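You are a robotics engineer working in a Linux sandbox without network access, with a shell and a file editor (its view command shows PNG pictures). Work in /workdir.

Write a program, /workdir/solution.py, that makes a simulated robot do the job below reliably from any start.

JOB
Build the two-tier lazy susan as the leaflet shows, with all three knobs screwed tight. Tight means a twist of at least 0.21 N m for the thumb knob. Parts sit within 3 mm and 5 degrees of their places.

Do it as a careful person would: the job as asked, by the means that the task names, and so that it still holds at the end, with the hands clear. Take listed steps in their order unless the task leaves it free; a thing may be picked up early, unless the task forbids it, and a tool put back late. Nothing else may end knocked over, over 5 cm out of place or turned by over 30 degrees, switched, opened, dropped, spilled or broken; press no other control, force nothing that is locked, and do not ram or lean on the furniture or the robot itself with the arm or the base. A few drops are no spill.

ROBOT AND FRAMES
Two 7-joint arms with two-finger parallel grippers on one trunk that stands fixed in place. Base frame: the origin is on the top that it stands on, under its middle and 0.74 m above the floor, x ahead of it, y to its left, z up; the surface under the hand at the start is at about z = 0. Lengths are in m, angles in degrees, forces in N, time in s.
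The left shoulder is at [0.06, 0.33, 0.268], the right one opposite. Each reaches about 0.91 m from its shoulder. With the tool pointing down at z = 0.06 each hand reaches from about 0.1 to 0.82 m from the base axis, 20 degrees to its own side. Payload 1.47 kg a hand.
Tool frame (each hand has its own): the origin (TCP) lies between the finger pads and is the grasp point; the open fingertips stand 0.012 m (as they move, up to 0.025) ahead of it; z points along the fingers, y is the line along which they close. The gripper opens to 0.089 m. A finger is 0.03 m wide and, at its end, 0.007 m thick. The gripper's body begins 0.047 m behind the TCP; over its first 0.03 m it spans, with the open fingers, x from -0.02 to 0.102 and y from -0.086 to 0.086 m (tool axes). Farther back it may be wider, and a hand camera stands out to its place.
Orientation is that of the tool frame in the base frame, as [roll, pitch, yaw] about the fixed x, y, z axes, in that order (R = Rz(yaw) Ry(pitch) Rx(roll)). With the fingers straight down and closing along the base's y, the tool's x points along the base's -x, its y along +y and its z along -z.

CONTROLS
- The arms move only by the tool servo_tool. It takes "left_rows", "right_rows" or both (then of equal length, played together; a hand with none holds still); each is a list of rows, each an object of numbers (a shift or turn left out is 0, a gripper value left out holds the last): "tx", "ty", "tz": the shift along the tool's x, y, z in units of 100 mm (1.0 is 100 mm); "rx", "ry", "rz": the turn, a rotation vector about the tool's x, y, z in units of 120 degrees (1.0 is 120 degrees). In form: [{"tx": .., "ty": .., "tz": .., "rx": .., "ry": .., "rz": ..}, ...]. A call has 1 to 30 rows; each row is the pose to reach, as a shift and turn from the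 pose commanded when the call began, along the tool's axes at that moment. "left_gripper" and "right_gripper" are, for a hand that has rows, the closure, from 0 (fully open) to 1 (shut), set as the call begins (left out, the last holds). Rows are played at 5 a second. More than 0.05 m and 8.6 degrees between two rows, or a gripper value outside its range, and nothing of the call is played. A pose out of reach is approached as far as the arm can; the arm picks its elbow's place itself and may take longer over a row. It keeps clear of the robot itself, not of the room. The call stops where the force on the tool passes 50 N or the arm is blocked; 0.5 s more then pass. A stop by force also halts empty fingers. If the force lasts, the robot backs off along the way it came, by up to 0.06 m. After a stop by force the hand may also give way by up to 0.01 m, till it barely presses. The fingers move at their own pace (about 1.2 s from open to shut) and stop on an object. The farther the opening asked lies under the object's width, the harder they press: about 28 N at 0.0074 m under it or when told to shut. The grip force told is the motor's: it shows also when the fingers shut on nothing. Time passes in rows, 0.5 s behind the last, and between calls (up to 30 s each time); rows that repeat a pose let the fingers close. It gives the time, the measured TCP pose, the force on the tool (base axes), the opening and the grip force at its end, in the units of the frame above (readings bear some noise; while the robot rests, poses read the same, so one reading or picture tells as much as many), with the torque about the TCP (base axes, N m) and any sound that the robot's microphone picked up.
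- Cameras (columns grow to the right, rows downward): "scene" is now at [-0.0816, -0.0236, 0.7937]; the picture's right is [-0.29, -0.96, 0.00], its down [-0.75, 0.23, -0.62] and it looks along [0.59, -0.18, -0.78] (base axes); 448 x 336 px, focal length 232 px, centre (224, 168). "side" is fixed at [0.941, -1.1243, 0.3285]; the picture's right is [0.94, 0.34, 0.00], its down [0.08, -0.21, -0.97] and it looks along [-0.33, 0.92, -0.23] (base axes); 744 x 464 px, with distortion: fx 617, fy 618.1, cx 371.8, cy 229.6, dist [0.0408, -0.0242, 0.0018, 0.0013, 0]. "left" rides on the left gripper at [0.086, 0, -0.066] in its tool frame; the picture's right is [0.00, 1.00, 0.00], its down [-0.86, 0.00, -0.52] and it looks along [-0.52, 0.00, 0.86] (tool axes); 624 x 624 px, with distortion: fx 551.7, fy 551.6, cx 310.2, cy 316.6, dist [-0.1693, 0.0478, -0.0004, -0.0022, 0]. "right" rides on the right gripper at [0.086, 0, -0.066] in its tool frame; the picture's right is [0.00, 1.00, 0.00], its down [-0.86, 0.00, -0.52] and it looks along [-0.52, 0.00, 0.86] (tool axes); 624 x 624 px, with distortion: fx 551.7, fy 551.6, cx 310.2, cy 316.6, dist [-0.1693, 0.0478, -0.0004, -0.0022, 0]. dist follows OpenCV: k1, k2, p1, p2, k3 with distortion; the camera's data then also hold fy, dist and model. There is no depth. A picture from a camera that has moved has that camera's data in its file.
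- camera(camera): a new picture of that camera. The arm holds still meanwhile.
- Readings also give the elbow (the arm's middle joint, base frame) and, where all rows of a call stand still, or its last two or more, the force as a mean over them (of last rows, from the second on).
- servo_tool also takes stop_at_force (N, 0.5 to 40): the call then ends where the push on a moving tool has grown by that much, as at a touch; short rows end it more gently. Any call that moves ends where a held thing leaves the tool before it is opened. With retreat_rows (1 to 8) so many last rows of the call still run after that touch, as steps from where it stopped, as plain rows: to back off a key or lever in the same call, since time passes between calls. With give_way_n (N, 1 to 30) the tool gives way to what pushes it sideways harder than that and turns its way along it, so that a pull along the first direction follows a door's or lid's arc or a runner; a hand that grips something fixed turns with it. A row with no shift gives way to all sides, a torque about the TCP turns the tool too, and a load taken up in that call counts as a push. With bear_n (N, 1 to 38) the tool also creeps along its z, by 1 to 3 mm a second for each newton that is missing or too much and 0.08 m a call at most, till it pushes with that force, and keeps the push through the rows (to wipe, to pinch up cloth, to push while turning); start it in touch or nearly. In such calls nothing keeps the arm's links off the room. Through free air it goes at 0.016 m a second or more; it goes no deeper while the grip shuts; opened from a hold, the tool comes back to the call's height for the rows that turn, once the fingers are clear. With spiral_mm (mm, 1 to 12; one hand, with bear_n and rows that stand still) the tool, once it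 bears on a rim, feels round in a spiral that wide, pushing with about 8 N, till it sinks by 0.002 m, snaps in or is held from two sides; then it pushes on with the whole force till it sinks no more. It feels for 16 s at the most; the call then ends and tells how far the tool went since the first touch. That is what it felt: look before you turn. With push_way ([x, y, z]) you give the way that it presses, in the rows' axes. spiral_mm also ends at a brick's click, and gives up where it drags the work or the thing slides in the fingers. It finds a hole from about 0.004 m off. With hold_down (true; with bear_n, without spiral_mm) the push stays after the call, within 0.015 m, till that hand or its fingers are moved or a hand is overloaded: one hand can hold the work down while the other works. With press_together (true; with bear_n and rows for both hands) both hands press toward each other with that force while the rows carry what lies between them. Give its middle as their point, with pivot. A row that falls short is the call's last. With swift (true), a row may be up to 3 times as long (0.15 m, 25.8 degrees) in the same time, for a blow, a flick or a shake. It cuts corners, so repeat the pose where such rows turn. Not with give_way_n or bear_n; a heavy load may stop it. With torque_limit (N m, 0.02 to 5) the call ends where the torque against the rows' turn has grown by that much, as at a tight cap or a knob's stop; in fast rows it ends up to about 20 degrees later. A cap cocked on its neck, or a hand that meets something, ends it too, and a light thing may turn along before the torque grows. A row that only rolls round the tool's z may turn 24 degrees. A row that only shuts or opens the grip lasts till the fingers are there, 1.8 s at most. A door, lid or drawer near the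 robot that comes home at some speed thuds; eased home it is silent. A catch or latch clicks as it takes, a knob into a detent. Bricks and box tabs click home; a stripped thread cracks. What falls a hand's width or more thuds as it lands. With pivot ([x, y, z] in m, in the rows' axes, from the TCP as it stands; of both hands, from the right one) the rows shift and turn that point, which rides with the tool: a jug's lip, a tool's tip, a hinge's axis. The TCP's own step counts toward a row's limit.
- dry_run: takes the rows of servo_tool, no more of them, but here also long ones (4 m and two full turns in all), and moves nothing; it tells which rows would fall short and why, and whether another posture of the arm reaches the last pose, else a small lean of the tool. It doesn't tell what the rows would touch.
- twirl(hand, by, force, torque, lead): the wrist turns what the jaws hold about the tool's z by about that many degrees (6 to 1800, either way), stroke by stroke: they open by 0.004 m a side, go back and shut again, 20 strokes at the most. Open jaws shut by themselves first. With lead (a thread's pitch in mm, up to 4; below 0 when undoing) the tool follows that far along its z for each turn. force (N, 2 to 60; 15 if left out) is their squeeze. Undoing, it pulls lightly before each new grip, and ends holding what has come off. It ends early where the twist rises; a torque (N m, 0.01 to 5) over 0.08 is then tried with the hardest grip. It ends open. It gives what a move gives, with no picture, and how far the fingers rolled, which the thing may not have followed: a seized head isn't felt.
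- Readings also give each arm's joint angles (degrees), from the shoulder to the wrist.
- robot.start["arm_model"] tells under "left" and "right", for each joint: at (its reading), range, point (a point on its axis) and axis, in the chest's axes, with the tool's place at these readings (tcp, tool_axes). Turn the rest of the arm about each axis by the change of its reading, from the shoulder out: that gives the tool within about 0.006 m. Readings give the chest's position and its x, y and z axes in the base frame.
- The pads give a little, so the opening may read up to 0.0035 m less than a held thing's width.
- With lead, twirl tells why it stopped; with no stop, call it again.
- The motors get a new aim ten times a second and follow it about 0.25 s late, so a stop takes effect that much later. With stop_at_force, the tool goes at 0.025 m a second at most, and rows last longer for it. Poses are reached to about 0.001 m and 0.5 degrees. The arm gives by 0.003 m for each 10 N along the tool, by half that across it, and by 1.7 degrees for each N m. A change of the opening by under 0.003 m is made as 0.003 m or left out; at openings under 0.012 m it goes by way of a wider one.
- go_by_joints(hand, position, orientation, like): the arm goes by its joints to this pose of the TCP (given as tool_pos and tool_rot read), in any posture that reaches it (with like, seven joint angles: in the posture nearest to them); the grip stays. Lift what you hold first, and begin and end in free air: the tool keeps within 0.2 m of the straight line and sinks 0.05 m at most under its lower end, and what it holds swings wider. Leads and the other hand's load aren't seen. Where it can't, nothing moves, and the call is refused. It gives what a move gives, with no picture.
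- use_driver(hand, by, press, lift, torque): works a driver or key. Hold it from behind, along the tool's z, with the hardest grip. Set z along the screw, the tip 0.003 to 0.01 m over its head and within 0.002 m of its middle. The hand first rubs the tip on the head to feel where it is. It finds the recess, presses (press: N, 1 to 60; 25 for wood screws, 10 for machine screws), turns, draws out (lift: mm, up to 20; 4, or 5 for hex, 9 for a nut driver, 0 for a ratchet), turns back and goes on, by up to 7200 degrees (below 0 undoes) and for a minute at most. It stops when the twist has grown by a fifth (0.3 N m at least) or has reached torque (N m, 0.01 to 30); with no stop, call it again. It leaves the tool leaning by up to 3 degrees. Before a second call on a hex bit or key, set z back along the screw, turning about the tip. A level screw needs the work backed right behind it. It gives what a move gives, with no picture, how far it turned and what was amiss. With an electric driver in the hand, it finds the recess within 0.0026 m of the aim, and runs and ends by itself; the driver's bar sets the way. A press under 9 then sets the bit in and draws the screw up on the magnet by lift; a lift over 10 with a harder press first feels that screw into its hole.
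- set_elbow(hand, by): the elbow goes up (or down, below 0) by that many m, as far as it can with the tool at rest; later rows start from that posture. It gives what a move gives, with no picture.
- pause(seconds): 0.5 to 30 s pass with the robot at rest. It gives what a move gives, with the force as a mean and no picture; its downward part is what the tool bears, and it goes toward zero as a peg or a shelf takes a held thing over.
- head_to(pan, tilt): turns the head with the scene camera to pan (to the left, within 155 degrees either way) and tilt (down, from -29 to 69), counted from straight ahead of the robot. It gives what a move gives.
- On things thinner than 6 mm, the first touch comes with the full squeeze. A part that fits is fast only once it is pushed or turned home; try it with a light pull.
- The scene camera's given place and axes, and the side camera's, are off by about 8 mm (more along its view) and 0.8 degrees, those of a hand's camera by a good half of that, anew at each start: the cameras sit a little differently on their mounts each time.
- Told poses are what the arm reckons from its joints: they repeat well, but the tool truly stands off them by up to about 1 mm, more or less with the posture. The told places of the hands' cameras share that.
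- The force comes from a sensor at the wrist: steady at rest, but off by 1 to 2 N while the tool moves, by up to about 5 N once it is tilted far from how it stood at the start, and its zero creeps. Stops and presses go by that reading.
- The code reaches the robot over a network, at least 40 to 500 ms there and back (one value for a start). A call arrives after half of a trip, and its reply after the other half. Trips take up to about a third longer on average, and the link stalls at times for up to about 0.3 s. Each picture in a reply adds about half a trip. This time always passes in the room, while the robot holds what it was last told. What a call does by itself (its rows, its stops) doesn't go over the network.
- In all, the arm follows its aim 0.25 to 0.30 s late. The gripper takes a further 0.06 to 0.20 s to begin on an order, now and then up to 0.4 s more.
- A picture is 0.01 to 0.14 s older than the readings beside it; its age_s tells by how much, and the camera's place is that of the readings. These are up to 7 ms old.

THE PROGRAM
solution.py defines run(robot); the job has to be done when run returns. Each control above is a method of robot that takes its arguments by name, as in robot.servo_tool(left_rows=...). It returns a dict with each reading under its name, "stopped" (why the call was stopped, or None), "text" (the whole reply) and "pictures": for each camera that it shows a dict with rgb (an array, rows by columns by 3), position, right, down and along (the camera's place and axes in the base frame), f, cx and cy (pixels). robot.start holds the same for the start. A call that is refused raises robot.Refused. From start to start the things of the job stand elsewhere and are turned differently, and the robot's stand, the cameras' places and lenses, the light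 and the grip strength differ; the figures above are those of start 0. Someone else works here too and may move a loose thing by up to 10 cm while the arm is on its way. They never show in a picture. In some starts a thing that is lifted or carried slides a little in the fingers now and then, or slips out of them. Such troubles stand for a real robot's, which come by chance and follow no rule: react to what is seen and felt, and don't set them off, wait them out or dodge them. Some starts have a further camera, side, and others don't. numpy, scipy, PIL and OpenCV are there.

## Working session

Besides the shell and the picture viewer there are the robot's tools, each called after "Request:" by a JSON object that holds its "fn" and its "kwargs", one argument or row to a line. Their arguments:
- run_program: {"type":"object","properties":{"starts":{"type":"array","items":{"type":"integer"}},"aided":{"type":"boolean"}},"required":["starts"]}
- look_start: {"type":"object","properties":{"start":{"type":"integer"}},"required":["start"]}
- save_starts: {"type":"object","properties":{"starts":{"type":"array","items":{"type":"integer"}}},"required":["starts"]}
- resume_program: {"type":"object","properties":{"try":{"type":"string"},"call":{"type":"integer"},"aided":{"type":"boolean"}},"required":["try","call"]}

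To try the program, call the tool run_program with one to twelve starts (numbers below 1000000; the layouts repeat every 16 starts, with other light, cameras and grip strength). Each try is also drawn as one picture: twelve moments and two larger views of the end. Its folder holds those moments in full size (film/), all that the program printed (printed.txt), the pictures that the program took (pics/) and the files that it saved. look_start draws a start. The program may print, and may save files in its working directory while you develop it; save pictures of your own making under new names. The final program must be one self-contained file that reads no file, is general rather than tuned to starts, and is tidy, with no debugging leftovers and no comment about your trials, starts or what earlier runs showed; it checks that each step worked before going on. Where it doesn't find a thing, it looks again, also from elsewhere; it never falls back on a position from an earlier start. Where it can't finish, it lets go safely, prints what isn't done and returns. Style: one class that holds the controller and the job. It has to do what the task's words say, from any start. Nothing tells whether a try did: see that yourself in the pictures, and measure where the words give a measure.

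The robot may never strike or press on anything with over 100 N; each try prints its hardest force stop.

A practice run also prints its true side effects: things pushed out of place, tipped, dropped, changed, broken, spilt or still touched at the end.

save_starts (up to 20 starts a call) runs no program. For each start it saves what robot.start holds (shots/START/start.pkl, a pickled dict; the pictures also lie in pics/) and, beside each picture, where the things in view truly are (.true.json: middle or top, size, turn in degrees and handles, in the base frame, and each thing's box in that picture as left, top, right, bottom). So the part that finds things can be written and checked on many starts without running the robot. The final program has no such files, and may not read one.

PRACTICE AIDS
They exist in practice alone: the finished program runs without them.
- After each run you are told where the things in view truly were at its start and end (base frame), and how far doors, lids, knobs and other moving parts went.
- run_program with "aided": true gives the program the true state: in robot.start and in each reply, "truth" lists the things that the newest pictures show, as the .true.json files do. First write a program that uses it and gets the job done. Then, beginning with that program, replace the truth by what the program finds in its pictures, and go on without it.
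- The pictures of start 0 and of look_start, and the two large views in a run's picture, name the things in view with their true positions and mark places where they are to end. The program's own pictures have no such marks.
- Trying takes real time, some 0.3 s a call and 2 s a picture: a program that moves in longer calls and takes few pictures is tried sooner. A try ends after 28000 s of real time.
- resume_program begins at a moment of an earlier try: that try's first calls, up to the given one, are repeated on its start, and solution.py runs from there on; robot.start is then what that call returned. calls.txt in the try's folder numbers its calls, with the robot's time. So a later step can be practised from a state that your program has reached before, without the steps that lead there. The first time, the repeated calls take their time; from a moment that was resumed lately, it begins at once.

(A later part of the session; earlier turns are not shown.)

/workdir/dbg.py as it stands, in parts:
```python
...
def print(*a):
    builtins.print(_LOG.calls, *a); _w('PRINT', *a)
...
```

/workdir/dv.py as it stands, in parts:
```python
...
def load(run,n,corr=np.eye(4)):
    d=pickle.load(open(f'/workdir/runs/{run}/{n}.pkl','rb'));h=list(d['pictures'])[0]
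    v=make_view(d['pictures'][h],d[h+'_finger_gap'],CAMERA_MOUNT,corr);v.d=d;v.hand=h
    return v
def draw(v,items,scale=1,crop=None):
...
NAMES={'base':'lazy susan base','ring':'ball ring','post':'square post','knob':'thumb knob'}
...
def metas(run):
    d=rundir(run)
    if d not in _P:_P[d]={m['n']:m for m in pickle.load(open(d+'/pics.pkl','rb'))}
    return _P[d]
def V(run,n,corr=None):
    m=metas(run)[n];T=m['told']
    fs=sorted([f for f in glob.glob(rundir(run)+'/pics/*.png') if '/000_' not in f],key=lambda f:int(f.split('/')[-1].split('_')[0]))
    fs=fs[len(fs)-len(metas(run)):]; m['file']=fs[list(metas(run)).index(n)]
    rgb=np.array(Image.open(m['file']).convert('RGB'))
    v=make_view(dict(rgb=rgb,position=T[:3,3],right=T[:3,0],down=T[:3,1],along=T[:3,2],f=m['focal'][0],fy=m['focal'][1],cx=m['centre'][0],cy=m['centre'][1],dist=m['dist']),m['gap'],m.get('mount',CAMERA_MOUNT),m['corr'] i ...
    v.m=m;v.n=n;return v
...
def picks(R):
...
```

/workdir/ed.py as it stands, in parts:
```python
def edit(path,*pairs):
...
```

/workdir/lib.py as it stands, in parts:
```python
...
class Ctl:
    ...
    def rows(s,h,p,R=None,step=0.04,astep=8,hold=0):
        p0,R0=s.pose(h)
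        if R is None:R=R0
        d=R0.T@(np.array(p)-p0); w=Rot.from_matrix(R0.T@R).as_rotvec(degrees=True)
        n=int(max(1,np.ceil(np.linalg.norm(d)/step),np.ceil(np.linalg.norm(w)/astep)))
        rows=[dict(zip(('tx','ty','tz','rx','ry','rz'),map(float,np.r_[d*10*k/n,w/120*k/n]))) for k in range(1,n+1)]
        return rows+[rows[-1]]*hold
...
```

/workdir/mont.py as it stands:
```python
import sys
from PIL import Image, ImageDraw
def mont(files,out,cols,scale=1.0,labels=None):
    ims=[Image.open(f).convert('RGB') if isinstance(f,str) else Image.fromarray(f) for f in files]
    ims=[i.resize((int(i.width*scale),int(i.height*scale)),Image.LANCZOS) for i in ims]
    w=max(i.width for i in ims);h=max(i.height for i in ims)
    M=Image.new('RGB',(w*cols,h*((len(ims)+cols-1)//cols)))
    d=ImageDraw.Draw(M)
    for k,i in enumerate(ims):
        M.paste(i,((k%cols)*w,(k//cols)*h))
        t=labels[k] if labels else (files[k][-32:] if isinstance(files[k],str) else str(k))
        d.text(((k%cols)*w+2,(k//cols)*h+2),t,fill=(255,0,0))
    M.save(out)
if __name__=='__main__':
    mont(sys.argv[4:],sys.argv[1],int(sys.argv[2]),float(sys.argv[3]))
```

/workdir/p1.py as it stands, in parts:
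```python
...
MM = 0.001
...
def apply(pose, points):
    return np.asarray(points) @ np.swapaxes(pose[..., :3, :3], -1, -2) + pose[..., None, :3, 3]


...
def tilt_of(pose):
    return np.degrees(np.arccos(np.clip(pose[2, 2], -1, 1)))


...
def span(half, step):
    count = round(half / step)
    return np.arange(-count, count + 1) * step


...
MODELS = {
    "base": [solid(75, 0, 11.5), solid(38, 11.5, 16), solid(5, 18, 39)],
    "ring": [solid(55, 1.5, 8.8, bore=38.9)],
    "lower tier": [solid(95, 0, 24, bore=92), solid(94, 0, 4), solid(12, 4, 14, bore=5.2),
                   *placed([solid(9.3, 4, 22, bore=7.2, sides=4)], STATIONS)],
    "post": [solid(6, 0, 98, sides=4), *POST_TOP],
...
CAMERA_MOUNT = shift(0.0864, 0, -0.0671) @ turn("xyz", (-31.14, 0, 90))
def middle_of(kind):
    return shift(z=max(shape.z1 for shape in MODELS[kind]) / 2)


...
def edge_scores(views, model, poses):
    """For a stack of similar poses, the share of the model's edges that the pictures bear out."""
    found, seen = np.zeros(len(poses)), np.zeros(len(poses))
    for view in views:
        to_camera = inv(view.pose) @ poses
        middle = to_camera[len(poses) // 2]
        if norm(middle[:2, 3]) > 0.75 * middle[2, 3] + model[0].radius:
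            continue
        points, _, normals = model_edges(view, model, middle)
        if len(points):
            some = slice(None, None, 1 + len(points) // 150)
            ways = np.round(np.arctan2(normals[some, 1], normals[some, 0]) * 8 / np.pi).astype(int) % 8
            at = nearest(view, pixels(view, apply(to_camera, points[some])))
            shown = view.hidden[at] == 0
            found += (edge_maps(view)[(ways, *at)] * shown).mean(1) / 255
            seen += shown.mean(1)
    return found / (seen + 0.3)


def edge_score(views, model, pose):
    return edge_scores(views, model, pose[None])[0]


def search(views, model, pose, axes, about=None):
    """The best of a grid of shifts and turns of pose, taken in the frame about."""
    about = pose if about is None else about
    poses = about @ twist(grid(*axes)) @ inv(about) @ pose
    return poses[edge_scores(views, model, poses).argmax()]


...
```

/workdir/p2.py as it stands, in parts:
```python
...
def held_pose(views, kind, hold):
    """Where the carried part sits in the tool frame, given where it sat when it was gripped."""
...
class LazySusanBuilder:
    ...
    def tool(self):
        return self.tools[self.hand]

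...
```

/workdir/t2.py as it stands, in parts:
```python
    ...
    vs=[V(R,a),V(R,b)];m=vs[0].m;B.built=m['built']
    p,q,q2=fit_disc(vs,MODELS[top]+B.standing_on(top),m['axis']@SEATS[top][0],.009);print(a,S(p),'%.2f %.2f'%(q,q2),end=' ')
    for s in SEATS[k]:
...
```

```bash
cd /workdir && cat dbg.py && cat dv.py && cat ed.py && cat lg.sh && cat t27.py && cat t28.py && ls && nproc
```

```text
# ================================================================ development logging
import builtins, pickle, time, traceback, functools
_LOG = SimpleNamespace(calls=0, t=0.0, depth=0, pics=[], truth=[], me=None)
def _w(*a):
    with open('log.txt', 'a') as f: f.write('%4d %6.1f ' % (_LOG.calls, _LOG.t) + ' ' * _LOG.depth + ' '.join(map(str, a)) + '\n')
def print(*a):
    builtins.print(_LOG.calls, *a); _w('PRINT', *a)
def _S(x):
    if isinstance(x, np.ndarray) and x.shape == (4, 4): return '(%.1f %.1f %.1f y%.1f t%.1f)' % (*(x[:3, 3] * 1e3), yaw_of(x), tilt_of(x))
    if isinstance(x, Plan): return 'Plan[%.1f %s %s at %s tool %s -> %s tool %s]' % (x.cost, x.hand, x.kind, _S(x.pose), _S(x.pose @ x.grasp), _S(x.target), _S(x.target @ x.grasp))
    if isinstance(x, Solid): return ''
    if isinstance(x, SimpleNamespace): return 'v%s' % getattr(x, 'n', '?')
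    if isinstance(x, (list, tuple)): return '[' + ' '.join(map(_S, x)) + ']'
    if isinstance(x, dict): return '{' + ' '.join('%s:%s' % (k, _S(v)) for k, v in x.items()) + '}'
    if isinstance(x, (float, np.floating)): return '%.4g' % x
    return str(x)
_NAMES = {'base': 'lazy susan base', 'ring': 'ball ring', 'post': 'square post', 'knob': 'thumb knob'}
def _T(kind, pose=None):
    o = [t for t in _LOG.truth or [] if t['name'] == _NAMES.get(kind, kind)]
    c = lambda t: np.array(t.get('centre', t.get('top')))
    if pose is not None and o: o = [min(o, key=lambda t: norm(c(t) - pose[:3, 3]))]
    return ' '.join('T<%.1f %.1f %.1f y%s t%s>' % (*(c(t)[:2] * 1e3), t['foot_top_z'][0] * 1e3, t.get('yaw'), t.get('tilt')) for t in o)
class _Robot:
    def __init__(s, r): s._r = r; s.start = r.start; s.Refused = r.Refused
    def __getattr__(s, name):
        def call(**kw):
            _LOG.calls += 1
            r = getattr(s._r, name)(**kw)
            _LOG.t = r.get('time', _LOG.t)
            if name == 'camera': _LOG.truth = r.get('truth')
            else:
                h = _LOG.me.hand
                extra = {k: v for k, v in r.items() if not k.startswith(('left_', 'right_', 'chest', 'head')) and 'allow a turn' not in k and k not in ('stopped', 'text', 'time', 'truth', 'pictures', 'arm_model')}
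                with open('moves.txt', 'a') as f:
                    f.write('%4d %6.1f %s %s n%d %s pos %s rot %s F %s M %s gap %s gf %s j %s %s %s\n' % (_LOG.calls, _LOG.t, name[:5], h[0], len(kw.get(h + '_rows', [])), {k[-8:]: round(v, 2) for k, v in kw.items() if isinstance(v, (int, float))} or '', r[h + '_tool_pos'], r[h + '_tool_rot'], r[h + '_wrist_force'], r[h + '_wrist_torque'], r[h + '_finger_gap'], r[h + '_grasp_force'], [round(j) for j in r[h + '_joint angles']], r['stopped'] or '', extra or ''))
                extra = {k: v for k, v in extra.items() if 'mean' not in k and not k.startswith('stopped') and 'so far' not in k}
                if extra: (print if any('leant' in k for k in extra) else _w)('EXTRA', extra)
            return r
        return call
def _trace(f, method=True, after=None):
    @functools.wraps(f)
    def g(*a, **kw):
        args = a[1:] if method else a
        if method and f.__name__ in _OPEN: _w(f.__name__ + ':', *map(_S, args))
        _LOG.depth += 1; t = time.process_time()
        try: out = f(*a, **kw)
        finally: _LOG.depth -= 1
        t = time.process_time() - t
        if after or f.__name__ not in _OPEN: _w(f.__name__, *(map(_S, args) if f.__name__ not in _OPEN else ''), '=>', _S(out), after(a, out) if after else '', '%.0fs' % t if t > 2 else '')
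        return out
    return g
_OPEN = ('pick', 'seat_load', 'set_aside', 'put_down', 'turn_carousel', 'add', 'screw', 'tighten', 'survey', 'let_go', 'inspect', 'release')
_B = LazySusanBuilder
_AFTER = {'inspect': lambda a, o: 'axis ' + _S(a[0].axis) + ' built ' + _S(a[0].built[a[1]]),
          'take_stock': lambda a, o: 'axis ' + _S(a[0].axis) + ' ' + _S(a[0].loose),
          'calibrate': lambda a, o: _S(a[0].corrections[a[0].hand]), 'screw': lambda a, o: '', 'tighten': lambda a, o: '',
          'find_surroundings': lambda a, o: _S(a[0].leaflet) + _S(a[0].swivels)}
for _n in set(_OPEN) | set(_AFTER) | {'lower_load', 'sight_seat'}:
    if hasattr(_B, _n): setattr(_B, _n, _trace(getattr(_B, _n), True, _AFTER.get(_n)))
refit = _trace(refit, False, lambda a, o: _T(a[1], a[2]))
held_pose = _trace(held_pose, False, lambda a, o: 'world ' + _S(a[0][-1].tool @ o) + _T(a[1], a[0][-1].tool))
_look = _B.look
def _look2(self):
    v = _look(self); v.n = _LOG.calls
    _LOG.pics.append(dict(n=v.n, hand=self.hand, gap=v.gap, corr=self.corrections[self.hand], mount=self.mounts[self.hand], told=v.told, focal=v.focal, centre=v.centre, dist=v.distortion, truth=_LOG.truth,
                          load=self.load and dict(vars(self.load)), axis=self.axis, built=dict(self.built), loose={k: list(p) for k, p in self.loose.items()}, leaflet=self.leaflet, by=[f.name for f in traceback.extract_stack()[-7:-1] if f.name != 'g']))
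    pickle.dump(_LOG.pics, open('pics.pkl', 'wb'))
    return v
_B.look = _look2
def run(robot):
    _LOG.me = _B(_Robot(robot))
    try: _LOG.me.build()
    except Exception: print(traceback.format_exc()[-1500:])
    _w('cpu', time.process_time())
from p1 import *
import pickle,time
from mont import mont
np.set_printoptions(precision=2,suppress=True,linewidth=200)
def load(run,n,corr=np.eye(4)):
    d=pickle.load(open(f'/workdir/runs/{run}/{n}.pkl','rb'));h=list(d['pictures'])[0]
    v=make_view(d['pictures'][h],d[h+'_finger_gap'],CAMERA_MOUNT,corr);v.d=d;v.hand=h
    return v
def draw(v,items,scale=1,crop=None):
    im=v.rgb.copy()
    cs,_=cv2.findContours(1-v.hidden,cv2.RETR_LIST,cv2.CHAIN_APPROX_NONE);cv2.drawContours(im,cs,-1,(0,90,255),1)
    im=cv2.resize(im,None,fx=scale,fy=scale,interpolation=cv2.INTER_CUBIC)
    al=[]
    for m,T in items:
        _,uv,_=model_edges(v,MODELS[m] if isinstance(m,str) else m,inv(v.pose)@T);uv=uv[v.hidden[nearest(v,uv)]==0]; al.append(uv)
        for p in (uv+0.5)*scale-0.5: cv2.circle(im,(int(round(p[0])),int(round(p[1]))),1,(255,0,0),-1)
    if crop and len(np.vstack(al)):
        a=np.vstack(al);c=((a.min(0)+a.max(0))/2*scale)
        im=cv2.getRectSubPix(im,(crop,crop),(float(int(c[0]))+.5,float(int(c[1]))+.5))
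    return im
NAMES={'base':'lazy susan base','ring':'ball ring','post':'square post','knob':'thumb knob'}
def S(T): return '(%.1f %.1f %.1f y%.1f t%.1f)'%(*(T[:3,3]*1e3),yaw_of(T),tilt_of(T))
import glob,json
from PIL import Image
exec(open('/workdir/p2.py').read())
_P={}
def rundir(run):
    return run if run.startswith('/') else sorted(glob.glob(f'/workdir/runs/{run}'))[-1]
def metas(run):
    d=rundir(run)
    if d not in _P:_P[d]={m['n']:m for m in pickle.load(open(d+'/pics.pkl','rb'))}
    return _P[d]
def V(run,n,corr=None):
    m=metas(run)[n];T=m['told']
    fs=sorted([f for f in glob.glob(rundir(run)+'/pics/*.png') if '/000_' not in f],key=lambda f:int(f.split('/')[-1].split('_')[0]))
    fs=fs[len(fs)-len(metas(run)):]; m['file']=fs[list(metas(run)).index(n)]
    rgb=np.array(Image.open(m['file']).convert('RGB'))
    v=make_view(dict(rgb=rgb,position=T[:3,3],right=T[:3,0],down=T[:3,1],along=T[:3,2],f=m['focal'][0],fy=m['focal'][1],cx=m['centre'][0],cy=m['centre'][1],dist=m['dist']),m['gap'],m.get('mount',CAMERA_MOUNT),m['corr'] if corr is None else corr)
    v.m=m;v.n=n;return v
def tline(R,a,b,names):
    last=None
    for n,m in metas(R).items():
        if a<=n<=b and m['truth']:
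            s=' '.join('%s(%.0f %.0f %.0f y%.0f t%s)'%(t['name'].split()[-1][0],*(np.array(t['centre'][:2])*1e3),t['foot_top_z'][0]*1e3,t['yaw'],t['tilt']) for t in m['truth'] if t['name'] in [NAMES.get(k,k) for k in names])
            if s and s!=last: print(n,s,end=' | ');last=s
    print()
def picks(R):
    "yields (kind, origin pose, pre-grasp ns, grip n, carry ns)"
    M=list(metas(R).values())
    for i,m in enumerate(M):
        if m['load'] and not M[i-1]['load']:
            j=i
            while j<len(M) and M[j]['load']: j+=1
            k=i-2
            while 'look_at' not in M[k]['by']: k-=1
            yield m['load']['kind'],m['load']['origin'],[x['n'] for x in M[k:i-1]],M[i-1]['n'],[x['n'] for x in M[i:j]]
def surveys(R):
    "lists of the ten scan views' numbers"
    ns=[n for n,m in metas(R).items() if 'scan' in m['by']]
    return [ns[i:i+10] for i in range(0,len(ns)-9,10)]
def corrs(R):
    return {m['hand']:m['corr'] for m in metas(R).values()}
def SV(R,ns):
    c=corrs(R);return [V(R,n,c[metas(R)[n]['hand']]) for n in ns]
def truths(vs,kind):
    o=[]
    for v in vs:
        for t in v.m['truth'] or []:
            if t['name']==NAMES.get(kind,kind):
                c=np.array(t.get('centre',t.get('top')))
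                if all(norm(c[:2]-p[:2]*MM)>0.004 for p in o): o.append(np.r_[c[:2]*1e3,t['foot_top_z'][0]*1e3,t.get('yaw',0),t.get('tilt',0)])
    return o
RUNS=['011_start2']+['012_start%d'%s for s in (0,1,3,4,7,10)]
def fake(R,n):
    m=metas(R)[n];B=LazySusanBuilder.__new__(LazySusanBuilder)
    B.axis=m['axis'].copy();B.built={k:[min(SEATS[k],key=lambda s:apart(s,p)) for p in v] for k,v in m['built'].items()};B.loose={k:list(v) for k,v in m['loose'].items()};B.hand=m['hand'];B.leaflet=m['leaflet'];B.surveys=0;B.load=None
    B.clutter=leaflet_points(B.leaflet);B.grip=lambda g:None;B.swivels={h:best_swivel(h,B.leaflet) for h in SIDES}
    return B
def edit(path,*pairs):
    s=open(path).read()
    for a,b in zip(pairs[::2],pairs[1::2]):
        if isinstance(a,tuple):
            assert s.count(a[0])==1,('start',a[0],s.count(a[0]))
            i=s.index(a[0]);j=s.index(a[1],i+1) if a[1] else len(s);s=s[:i]+b+s[j:]
        else:
            assert s.count(a)==1,(a,s.count(a));s=s.replace(a,b)
    open(path,'w').write(s)
#!/bin/sh
# lg.sh run from to [pattern]
awk -v a=$2 -v b=$3 '$1>=a && $1<=b' /workdir/runs/$1/log.txt | grep -v "release:\|inspect:" | grep -E "${4:-.}" | sed 's/^ *//;s/  */ /g' | cut -d' ' -f1,3- | cut -c1-${W:-200}
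# in-hand fit of rim-held upper tier against truth
from dv import *
import sys,re
def tru(m): return next((t for t in m['truth'] or [] if t['name']=='upper tier'),None)
def cases():
    for d in sorted(glob.glob('runs/01[3-9]*')):
        R=d[5:]
        try: M=metas(R)
        except Exception: continue
        for kind,origin,pre,g,carry in picks(R):
            if kind=='upper tier':
                t=tru(M[g]);b=np.r_[(origin@shift(z=.008))[:3,3]*1e3-np.array(t['centre'])*1e3,wrap(yaw_of(origin)-t['yaw']-90,120)]
                for n in carry[:2]+carry[2:][-1:]: yield R,g,n,b
def err(v,hold,b):
    t=tru(v.m);P=v.tool@hold
    e=np.r_[(P@shift(z=.008))[:3,3]*1e3-np.array(t['centre'])*1e3,wrap(yaw_of(P)-t['yaw']-90,120)]-b
    return '%5.1f%5.1f%5.1f y%4.1f t%4.1f/%3.1f'%(*e,tilt_of(P),np.degrees((np.diff(t['foot_top_z'])[0]-.016)/.19))
def rel(hold,g,gap):
    pads=shift(z=fingertip(gap)-.005);D=inv(pads)@hold@inv(g)@pads
    return ' '.join('%4.1f'%x for x in np.r_[D[:3,3]*1e3,Rotation.from_matrix(D[:3,:3]).as_rotvec()/DEG])
def rim_pose(view,hold):
    views=[SimpleNamespace(**{**vars(view),"pose":inv(view.tool)@view.pose})]
    model=MODELS['upper tier'];plain=round_solids(model);marks=model[len(plain):];pads=shift(z=fingertip(view.gap)-.005)
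    out=[]
    for drop in np.arange(0,13,2)*MM:
        p=search(views,plain,shift(z=drop)@hold,(0,span(MM,MM),0,span(8*DEG,DEG),span(10*DEG,DEG/2),span(2*DEG,2*DEG)),pads)
        p,_=fit(views,plain,p,(0.1,0.7,0.3,2,1,1),pads,reach=4)
        p=search(views,marks,p,(0,0,span(2*MM,MM),0,0,span(8*DEG,DEG/3)))
        p,q=fit(views,model,p,(1,1,1,2,1,1),pads,reach=6)
        out.append((q+edge_score(views,marks,p),q,p))
    return max(out,key=lambda o:o[0])
if __name__=='__main__':
  for R,g,n,b in cases():
    v=V(R,n);G=v.m['load']['gripped'];old=held_pose([v],'upper tier',G);s,q,new=rim_pose(v,G)
    print(R[:3],'%2s'%R[9:],n,'g%.1f'%(v.gap*1e3),'old',err(v,old,b),'| new',err(v,new,b),'q%.2f h%.2f'%(q,s-q),rel(new,G,v.gap))
from t27 import *
v=V('017_start26',502);v=SimpleNamespace(**{**vars(v),"pose":inv(v.tool)@v.pose})
for side in (1,-1):
  for spin in range(0,120,15):
    h=inv(grasp((0,93.5*side,5.5),3,spin=spin).tool);uv=project(v,np.array([(h@s@shift(z=.004))[:3,3] for s in STATIONS]))
    print(side,spin,[tuple(p.astype(int).tolist()) for p in uv if (p>10).all() and (p<614).all() and not v.hidden[nearest(v,p[None])][0]],end='; ')
print()
def rim_pose(view,hold):
    views=[SimpleNamespace(**{**vars(view),"pose":inv(view.tool)@view.pose})]
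    model=MODELS['upper tier'];plain=round_solids(model);marks=model[len(plain):];pads=shift(z=fingertip(view.gap)-.005)
    def merit(poses): return sum(w*edge_scores(views,s,poses) for w,s in [(2,plain)]+[(1,[m]) for m in marks])
    G=grid(0,0,np.arange(9)*MM,span(6*DEG,DEG),span(2*DEG,DEG),0);sp=grid(0,0,0,0,0,span(6*DEG,DEG/2))
    poses=((pads@twist(G)@inv(pads)@hold)[:,None]@twist(sp)).reshape(-1,4,4)
    best=poses[merit(poses).argmax()]
    o=[fit(views,plain+marks*4,p,(0.5,0.7,0.7,2,.5,1),pads,reach=5) for p in (hold,best)]
    return [(p,q,[edge_score(views,[m],p) for m in marks]) for p,q in o]
for R,g,n,b in cases():
    v=V(R,n);G=v.m['load']['gripped'];o=rim_pose(v,G)
    print(R[:3],'%2s'%R[9:],n,*['%s q%.2f %s |'%(err(v,p,b),q,' '.join('%2d'%(x*100) for x in sorted(h)[1:])) for p,q,h in o],rel(o[1][0],G,v.gap))
bad.pkl
cal0.pkl
dbg.py
dv.py
e.py
e1.py
e2.py
e20.py
e21.py
e3.py
e4.py
e5.py
e6.py
e7.py
e_.py
ed.py
g1.py
g2.py
g3.py
lg.sh
lib.py
mk.sh
mont.py
o27.txt
o28.txt
o_ut.png
p1.py
p1_016.py
p1_017.py
p1_old.py
p2.py
p2_016.py
p2_017.py
p2_old.py
pics
runs
shots
solution.py
start0
t1.py
t10.py
t11.py
t12.py
t13.py
t14.py
t15.py
t16.py
t17.py
t18.py
t19.py
t2.py
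t20.py
t21.py
t22.py
t23.py
t24.py
t25.py
t26.py
t27.py
t28.py
t3.py
t4.py
t5.py
t6.py
t7.py
t8.py
t9.py
tr.py
v
vis.py
2
```

```bash
cd /workdir && head -c 6000 o28.txt
```

```text
1 0 [(443, 520)]; 1 15 [(427, 479)]; 1 30 [(427, 427)]; 1 45 [(447, 366)]; 1 60 [(491, 299), (604, 578)]; 1 75 [(557, 235), (555, 578)]; 1 90 []; 1 105 [(472, 550)]; -1 0 [(164, 520)]; -1 15 [(135, 550)]; -1 30 []; -1 45 [(50, 234), (51, 580)]; -1 60 [(116, 298)]; -1 75 [(161, 366)]; -1 90 [(181, 427)]; -1 105 [(181, 479)]; 
013  0 300  -1.1 -0.2  8.8 y 0.0 t 0.9/3.6 q0.20  9 11 |  -2.0 -0.8 -2.3 y-0.3 t 3.9/3.6 q0.66 45 75 | -1.2  0.3  4.1 -3.7 -1.5  0.4
013  0 350   0.2  0.9 12.7 y-0.1 t 0.1/6.9 q0.29 11 28 |  -1.1  0.2 -1.7 y 0.2 t 4.4/6.9 q0.70 48 75 | -0.9  0.5  7.7 -3.6 -1.6  0.3
013  0 400   0.9  0.2 -0.1 y-0.2 t 0.5/0.6 q0.72 40 75 |  -0.4  0.9 -0.5 y 0.0 t 2.4/0.6 q0.68 39 75 | -0.8  0.2  3.8  2.5 -0.2  0.3
013  0 402   0.9  0.2 -0.7 y-0.1 t 0.3/0.6 q0.71 36 75 |  -0.4  0.7 -1.0 y 0.0 t 2.0/0.6 q0.68 37 75 | -0.9  0.2  3.7  2.3 -0.2  0.3
013  1 246  -0.6 -0.2  0.2 y 0.7 t 0.4/0.3 q0.85  0 72 |  -0.4 -0.0  2.6 y 2.5 t 1.9/0.3 q0.91  0 73 |  3.2  0.0 -0.1  1.9 -1.0 -2.0
013  1 248  -0.7 -0.6  0.6 y 0.7 t 0.4/0.0 q0.86  0 72 |  -0.5 -0.4  3.0 y 2.5 t 1.7/0.0 q0.92  0 72 |  3.2  0.1 -0.2  1.7 -1.0 -2.0
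013 10 264   1.1 -0.0  1.9 y 0.0 t 1.2/0.6 q0.81  0  0 |   0.5  0.9  1.5 y-4.9 t 2.1/0.6 q0.81  0  0 | -9.0 -0.3 -0.4  0.8 -1.7  5.4
013 10 266   0.5  0.1  1.4 y 0.0 t 0.3/0.9 q0.81  0  0 |   0.5  0.7 -0.6 y 0.8 t 0.4/0.9 q0.73  0  0 |  0.8 -0.3  1.8  0.9 -0.0 -0.4
013 13 203  -0.3 -1.0  3.7 y 0.4 t 1.0/1.2 q0.82  0  0 |  -0.1 -1.4  2.1 y-1.6 t 1.7/1.2 q0.72  0  0 |  3.3  0.3  1.9 -1.2  0.9  2.0
013 13 205  -1.3 -0.9  3.0 y 0.4 t 0.1/2.1 q0.85  0  0 |  -1.1 -1.3  1.7 y-1.6 t 1.0/2.1 q0.75  0  0 |  3.3  0.3  1.9 -1.2  0.8  2.0
013  7 205   0.5 -1.2  1.6 y 0.1 t 0.5/1.8 q0.85  0 75 |   0.2 -0.8  7.5 y 4.4 t 3.6/1.8 q0.74  0  0 |  7.1 -0.1 -0.1  3.2 -2.2 -4.7
013  7 207   0.1 -0.5  1.5 y 0.6 t 0.5/0.3 q0.87  0 75 |  -0.1 -0.2  7.5 y 4.9 t 4.1/0.3 q0.74  0  0 |  7.1 -0.1 -0.1  3.2 -2.2 -4.7
016  1 220   0.1 -0.2  0.5 y 0.5 t 0.9/1.2 q0.72  0  0 |   0.7 -0.2  0.5 y-5.7 t 1.9/1.2 q0.31  3  5 | -9.7 -0.4  1.3  1.9  1.2  5.9
016  1 222  -0.2  0.2  0.2 y-0.3 t 0.3/0.9 q0.73  0  0 |   0.6  0.3  0.7 y-6.6 t 1.5/0.9 q0.32  1  7 | -9.7 -0.7  1.2  2.1  1.0  6.1
016 11 297   0.9 -1.6 -0.8 y 0.0 t 0.6/0.6 q0.81  0  0 |   1.5 -1.2 -1.7 y 1.4 t 1.6/0.6 q0.78  0  0 |  2.5 -0.3  0.3 -0.0 -1.8 -1.2
016 11 299   0.1 -1.9 -0.7 y-0.4 t 0.3/0.6 q0.80  0  0 |  -0.0 -1.2 -2.4 y-0.6 t 1.1/0.6 q0.81  0  0 | -0.8  0.2  1.0 -0.2 -1.1  0.3
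016 12 218  -0.7 -0.9 -0.5 y 0.1 t 0.6/0.3 q0.90  0 67 |  -0.5 -0.5  8.7 y 4.7 t 6.9/0.3 q0.66  0 62 |  7.2  0.2  0.9  6.5 -2.1 -4.7
016 12 220  -1.3 -0.1 -0.0 y 0.0 t 0.1/0.6 q0.90  0 68 |  -1.2  0.5  9.4 y 4.8 t 6.4/0.6 q0.70  0 65 |  7.2  0.2  1.0  6.7 -2.0 -4.9
016 13 254  -0.5 -1.0  3.2 y-0.3 t 0.9/1.2 q0.80  0  0 |  -0.6 -1.4  1.1 y 0.2 t 1.1/1.2 q0.70  0 10 | -0.8  0.2  2.0 -0.6  0.8 -0.5
016 13 256  -1.4 -1.0  3.9 y-0.2 t 0.3/2.7 q0.84  0  0 |  -1.3 -1.0  1.5 y 0.3 t 1.6/2.7 q0.61  9 11 | -0.8 -0.1  1.0  0.2  0.8 -0.5
016 14 216  -0.4 -0.2 -0.9 y-0.2 t 0.3/0.6 q0.82  0 72 |  -1.0 -0.2 -1.6 y-0.4 t 0.8/0.6 q0.84  0 72 | -0.0 -0.1  1.1 -0.5 -0.8 -0.1
016 14 218   0.0  0.3 -0.6 y-0.6 t 0.1/0.6 q0.80  0 70 |  -0.5  0.3 -1.4 y-0.9 t 0.8/0.6 q0.80  0 70 | -0.0 -0.1  1.1 -0.4 -0.8 -0.1
016 15 222   0.4 -0.1 -0.2 y 1.2 t 0.9/0.3 q0.84  0 73 |   0.8  0.3  3.3 y 4.3 t 3.6/0.3 q0.75  0  0 |  4.8  0.2  0.1  3.1 -2.0 -3.3
016 15 224  -0.1 -1.0 -0.5 y 1.2 t 0.4/1.2 q0.85  0 73 |   0.2 -0.6  2.9 y 4.3 t 2.8/1.2 q0.75  0 74 |  4.8  0.2  0.1  3.0 -2.0 -3.2
016  4 244  -1.1  0.1  0.7 y 0.4 t 1.3/1.8 q0.79  0 73 |  -1.2  0.0  3.8 y-0.1 t 1.7/1.8 q0.74  0 73 |  0.8  0.1  0.9 -1.3  0.8  0.8
016  4 246  -0.7 -0.5  0.3 y 0.5 t 0.1/0.9 q0.77  0 73 |  -0.4 -1.1  2.8 y-1.1 t 1.5/0.9 q0.75  0 72 |  3.2  0.5 -0.0 -0.4 -0.2  1.8
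016  5 222   1.0 -0.5  9.3 y-0.0 t 0.9/3.6 q0.28  4 32 |   0.0 -0.6 -0.4 y 0.1 t 3.9/3.6 q0.74 59 75 |  0.0  0.4  2.2 -4.1 -0.8 -0.2
016  5 279  -0.0  0.3  0.6 y 0.8 t 0.5/0.6 q0.83 72 74 |   0.1  0.5  0.6 y 0.8 t 0.9/0.6 q0.83 72 74 | -0.2  0.1  0.9  0.7 -0.4 -0.4
016  5 281  -0.4  0.4  0.6 y 0.3 t 0.2/0.0 q0.81 72 75 |  -0.4  0.6  0.6 y 0.3 t 0.4/0.0 q0.81 72 75 | -0.2  0.1  0.9  0.6 -0.3 -0.4
016  6 266  -0.5 -1.4  6.0 y-0.9 t 1.4/4.5 q0.15  0  0 |  -0.1 -1.4 -1.1 y-1.2 t 2.2/4.5 q0.33  0 24 |  0.8 -0.2  6.1  2.1  0.8  0.8
016  6 325  -0.4  1.6 -0.1 y 0.5 t 0.5/0.6 q0.88  0  0 |  -0.4  1.1 -0.2 y-4.8 t 1.0/0.6 q0.24  0  0 |  9.0  0.4  1.2 -0.9 -0.1  5.4
016  6 327  -1.1  1.0 -0.4 y 0.6 t 0.0/0.6 q0.84  0  0 |  -1.7  1.0  1.3 y-4.2 t 1.5/0.6 q0.34  0  0 |  7.3  0.0  0.8 -1.7 -1.2  4.7
016  7 213  -0.8  0.3  1.3 y-0.3 t 0.4/0.9 q0.84  0 74 |  -1.0  0.5  3.8 y 1.6 t 1.7/0.9 q0.91  0 75 |  3.1 -0.0 -0.0  1.1 -1.2 -2.3
016  7 215  -0.8  0.3  0.6 y 0.3 t 0.3/0.6 q0.84  0 73 |  -0.9  0.6  3.8 y 2.5 t 2.0/0.6 q0.91  0 74 |  3.9 -0.1 -0.3  1.2 -1.2 -2.6
016  9 216  -0.1  0.8  0.1 y-0.1 t 0.2/-0.0 q0.61  0 52 |  -0.1  0.8  0.1 y-0.1 t 0.2/-0.0 q0.61  0 52 |  0.1  0.0  0.0 -0.4  0.1 -0.0
016  9 218  -1.0  0.7  0.4 y-0.0 t 0.2/0.3 q0.62  0 46 |  -0.9  0.7  0.9 y-0.5 t 0.2/0.3 q0.63  0 47 | -0.7 -0.1  0.2 -0.2  0.0  0.4
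017 16 224   0.3  0.2  0.9 y-0.0 t 1.1/1.5 q0.81  0 74 |   0.5  0.0  5.6 y 1.2 t 2.1/1.5 q0.80  0 74 |  2.4 -0.3  0.9  2.2  0.8 -1.7
017 16 226   0.4  0.3  0.0 y-0.1 t 0.1/0.9 q0.79  0 74 |   0.4  0.1  4.9 y 1.2 t 3.2/0.9 q0.78  0 73 |  2.4 -0.3  0.9  2.1  0.8 -1.7
017 17 354  -1.2 -0.2 -1.6 y-0.1 t 0.3/0.6 q0.78  0  0 |  -0.8  0.2 -4.5 y-5.4 t 1.2/0.6 q0.37  0  0 | -8.2  0.1  5.0  0.6  1.0  4.5
017 17 356  -1.2 -0.5 -2.0 y 0.3 t 2.2/2.1 q0.74  0  0 |  -0.2  0.1 -3.7 y-5.7 t 1.4/2.1 q0.37  0  0 | -9.0 -0.3  5.1  1.2  1.1  5.3
017 18 349   0.6 -0.7  3.6 y-1.5 t 0.4/1.8 q0.83  0  0 |  -1.3  0.7 -0.7 y 0.0 t 2.3/1.8 q0.85 53 75 | -4.5 -0.1  1.5  1.7 -1.6 -2.5
017 18 351   0.6 -0.5  3.7 y-1.7 t 0.3/2.4 q0.83  0  0 |  -1.3  0.9 -0.6 y-0.2 t 2.7/2.4 q0.84 53 75 | -4.5 -0.0  1.4  1.8 -1.6 -2.5
017 18 398  -1.1  0.2 -0.7 y-3.2 t 4.1/3.9 q0.33  0  0 |  -0.1 -0.3  0.1 y-0.7 t 2.6/# notes (dev only)
```

```bash
cd /workdir && python3 - <<'E'
from ed import edit
edit('p1.py','''    found, seen = np.zeros(len(poses)), np.zeros(len(poses))
    for view in views:
        to_camera = inv(view.pose) @ poses
        middle = to_camera[len(poses) // 2]
        if norm(middle[:2, 3]) > 0.75 * middle[2, 3] + model[0].radius:
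''','''    found, seen = np.zeros(len(poses)), np.zeros(len(poses))
    extent = max(np.hypot(shape.x, shape.y) + shape.radius for shape in model)
    for view in views:
        to_camera = inv(view.pose) @ poses
        middle = to_camera[len(poses) // 2]
        if norm(middle[:2, 3]) > 0.75 * middle[2, 3] + extent:
''')
E
cat > t29.py <<'E'
# knob in hand vs truth
from dv import *
def tk(m,p):
    o=[t for t in m['truth'] or [] if t['name']=='thumb knob']
    return min(o,key=lambda t:norm(np.array(t['centre'])-p)) if o else None
def kcases():
    for d in sorted(glob.glob('runs/01[3-9]*')):
        R=d[5:]
        try: M=metas(R)
        except Exception: continue
        for kind,origin,pre,g,carry in picks(R):
            if kind=='knob':
                for n in carry[:1]+carry[1:][-1:]: yield R,g,n
def intool(m):
    T=m['told']@inv(m.get('mount',CAMERA_MOUNT));t=tk(m,T[:3,3])
    return None if t is None else (apply(inv(T),[t['centre']])[0]*1e3,t['tilt'])
if __name__=='__main__':
  C=[]
  for R,g,n in kcases():
    M=metas(R);a,b=intool(M[g]),intool(M[n])
    if a and b: C.append((R,g,n,b[0]-a[0],b[1]))
  pickle.dump(C,open('kc.pkl','wb'))
  print(len(C))
  for c in C:
    if norm(c[3])>1.5 or c[4]>2: print(*c)
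E
python3 t29.py
```

```text
159
013_start0 421 424 [-1.5   0.4  -0.26] 0
013_start10 325 328 [-0.11  1.23  4.25] 0
016_start5 357 360 [1.88 0.3  3.16] 2
017_start17 403 406 [-1.12 -1.23 -0.53] 0
017_start17 403 408 [-1.32 -1.18  0.04] 0
017_start18 507 510 [-7.22  0.05  4.04] 0
017_start18 507 540 [-7.07  0.29  4.51] 0
017_start20 285 288 [-0.51 -1.42  0.01] 0
017_start27 367 372 [-1.54  0.69  0.57] 1
017_start8 330 333 [-2.16  0.96  1.22] 2
017_start8 330 335 [-2.02  1.14  1.42] 2
017_start8 411 414 [ 6.07 -0.4   4.35] 0
```

```bash
cd /workdir && cat > t30.py <<'E'
from dv import *
C=pickle.load(open('kc.pkl','rb'))
ims=[];rows=[]
for R,g,n,d,t in C:
    v=V(R,n);G=v.m['load']['gripped'];w=[SimpleNamespace(**{**vars(v),"pose":inv(v.tool)@v.pose})]
    model=MODELS['knob']
    s=search(w,model,G,(span(9*MM,MM),span(MM/2,MM/2),np.arange(28)*MM/2,0,0,0),np.eye(4))
    k=search(w,model,G,(span(MM,MM/2),span(MM/2,MM/2),span(MM/2,MM/2),0,0,0),np.eye(4))
    a,b=edge_score(w,model,k),edge_score(w,model,s)
    rows.append((b-a,R,n,d,(s-G)[:3,3]*1e3,a,b))
    if norm(d)>3: ims+= [draw(v,[('knob',v.tool@G)],crop=260),draw(v,[('knob',v.tool@s)],crop=260)]
rows.sort(key=lambda r:-r[0])
for i,r in enumerate(rows):
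    if i<14 or norm(r[3])>3: print('%.2f'%r[0],*r[1:5],'%.2f %.2f'%r[5:])
print(np.percentile([r[5] for r in rows],[0,3,5,10,50]))
cv2.imwrite('o.png',np.vstack([np.hstack(ims[0::2]),np.hstack(ims[1::2])])[...,::-1])
E
python3 t30.py
```

```text
0.34 017_start8 414 [ 6.07 -0.4   4.35] [ 6.  -0.5  4.5] 0.17 0.52
0.31 013_start10 328 [-0.11  1.23  4.25] [-1.  -0.5  5.5] 0.24 0.56
0.27 017_start18 510 [-7.22  0.05  4.04] [-8.   0.   4.5] 0.24 0.51
0.26 017_start18 540 [-7.07  0.29  4.51] [-9.  0.  5.] 0.25 0.51
0.24 016_start5 360 [1.88 0.3  3.16] [1.  0.  3.5] 0.21 0.45
0.06 017_start8 335 [-2.02  1.14  1.42] [-4.  -0.5  2.5] 0.45 0.51
0.02 017_start8 333 [-2.16  0.96  1.22] [-3.  -0.5  1.5] 0.46 0.48
0.01 017_start23 374 [0.6  0.18 0.19] [-1.  -0.5  1.5] 0.49 0.51
0.01 013_start7 308 [-0.13  0.63  0.47] [-2.   0.5  2. ] 0.44 0.46
0.01 016_start12 274 [0.8  0.43 0.07] [-1.   0.5  1. ] 0.48 0.49
0.01 016_start11 323 [-0.72 -0.09  0.16] [-1.   0.   0.5] 0.49 0.50
0.01 016_start12 276 [ 0.61 -0.02 -0.17] [-1.   0.5  1. ] 0.50 0.51
0.01 016_start11 325 [ 0.07  0.31 -0.52] [-1.   0.   0.5] 0.50 0.52
0.01 013_start1 294 [-0.65 -0.38  0.25] [-1.  0.  0.] 0.49 0.50
[0.17 0.38 0.44 0.46 0.51]
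```

View /workdir/o.png

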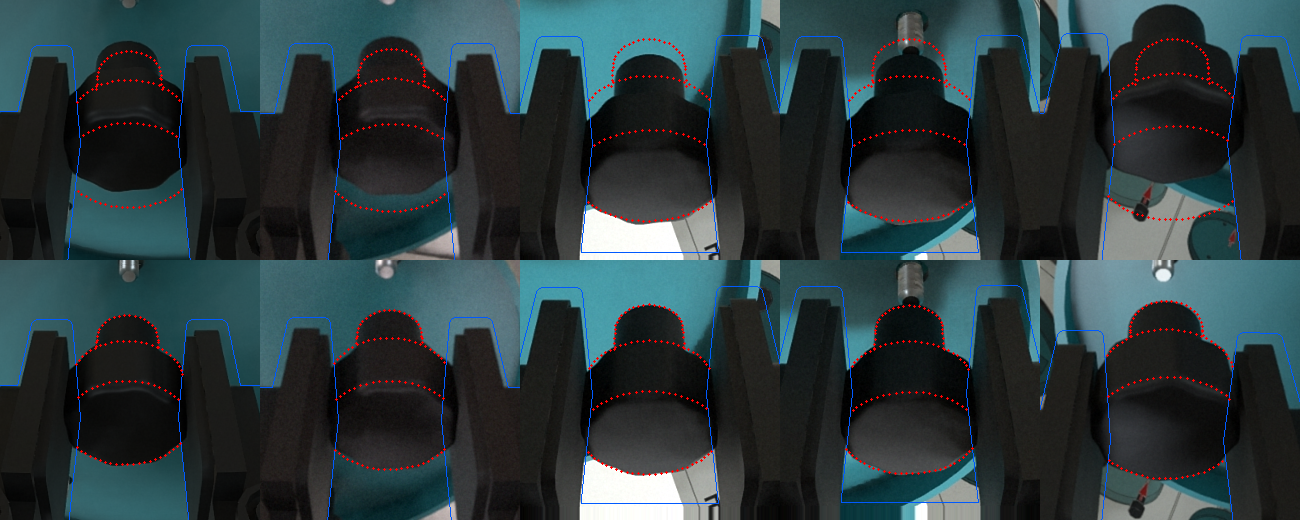

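```bash
cd /workdir && cat > t31.py <<'E'
# ring / lower tier in hand vs truth
from dv import *
def it(m,kind):
    T=m['told']@inv(m.get('mount',CAMERA_MOUNT));o=[t for t in m['truth'] or [] if t['name']==NAMES.get(kind,kind)]
    return (apply(inv(T),[o[0]['centre']])[0]*1e3,o[0]['tilt']) if o else None
for d in sorted(glob.glob('runs/01[3-9]*')):
    R=d[5:]
    try: M=metas(R)
    except Exception: continue
    for kind,origin,pre,g,carry in picks(R):
        if kind in('ring','lower tier'):
            for n in carry[:1]+carry[1:][-1:]:
                a,b=it(M[g],kind),it(M[n],kind)
                if a and b and norm(b[0]-a[0])>2.5:
                    v=V(R,n);G=v.m['load']['gripped'];h=held_pose([v],kind,G)
                    print(R,kind,n,len(carry),'true',b[0]-a[0],b[1],'est',((h-G)@middle_of(kind))[:3,3]*1e3,'%.1f'%tilt_of(v.tool@h),'gap %.1f'%(v.gap*1e3))
E
python3 t31.py; grep -h "Setback" runs/01[67]*/printed.txt | cut -d' ' -f2- | cut -c1-70 | sort | uniq -c | sort -rn
```

```text
013_start0 lower tier 105 1 true [ 0.41 -1.19  3.57] 0 est [-0.08  0.8   4.08] 0.5 gap 24.0
016_start6 ring 78 2 true [-0.32  0.39  2.83] 3 est [-0.71  1.22  2.98] 3.3 gap 16.7
016_start6 ring 80 2 true [-0.36  0.62  3.25] 0 est [-0.72  1.21  2.99] 0.3 gap 16.7
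017_start8 lower tier 149 3 true [-0.83  0.11  2.58] 1 est [-0.73 -0.8   2.51] 1.1 gap 23.9
017_start8 lower tier 153 3 true [-1.19  0.28  2.36] 1 est [-0.11 -0.75  1.8 ] 0.5 gap 23.9
      8 Setback: the arm fell short of its aim
      7 Setback: no hand can take hold of the knob
      6 Setback: the upper tier slid in the fingers
      5 Setback: a move was cut short: stopped in row 14 (right hand): the arm
      4 Setback: no loose upper tier was seen
      3 Setback: the upper tier didn't go into its place
      3 Setback: the fingers didn't close on the ring
      2 Setback: the post slipped out of the fingers
      2 Setback: the knob slid in the fingers
      2 Setback: the knob isn't where it was
      2 Setback: no loose knob was seen
      2 Setback: a move was cut short: stopped in row 9 (right hand): the held
      2 Setback: a move was cut short: stopped in row 15 (right hand): the arm
      2 Setback: a knob has left its place
      1 Setback: the post isn't where it was
      1 Setback: the knob didn't come tight
      1 Setback: no loose post was seen
      1 Setback: a move was cut short: stopped in row 8 (right hand): the held
      1 Setback: a move was cut short: stopped in row 7 (right hand): the held
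      1 Setback: a move was cut short: stopped in row 26 (left hand): the held
      1 Setback: a move was cut short: stopped in row 16 (right hand): the arm
      1 Setback: a move was cut short: stopped in row 12 (right hand): the hel
      1 Setback: a move was cut short: stopped in row 10 (right hand): the hel
      1 Setback: a move was cut short: stopped in row 10 (left hand): the held
```

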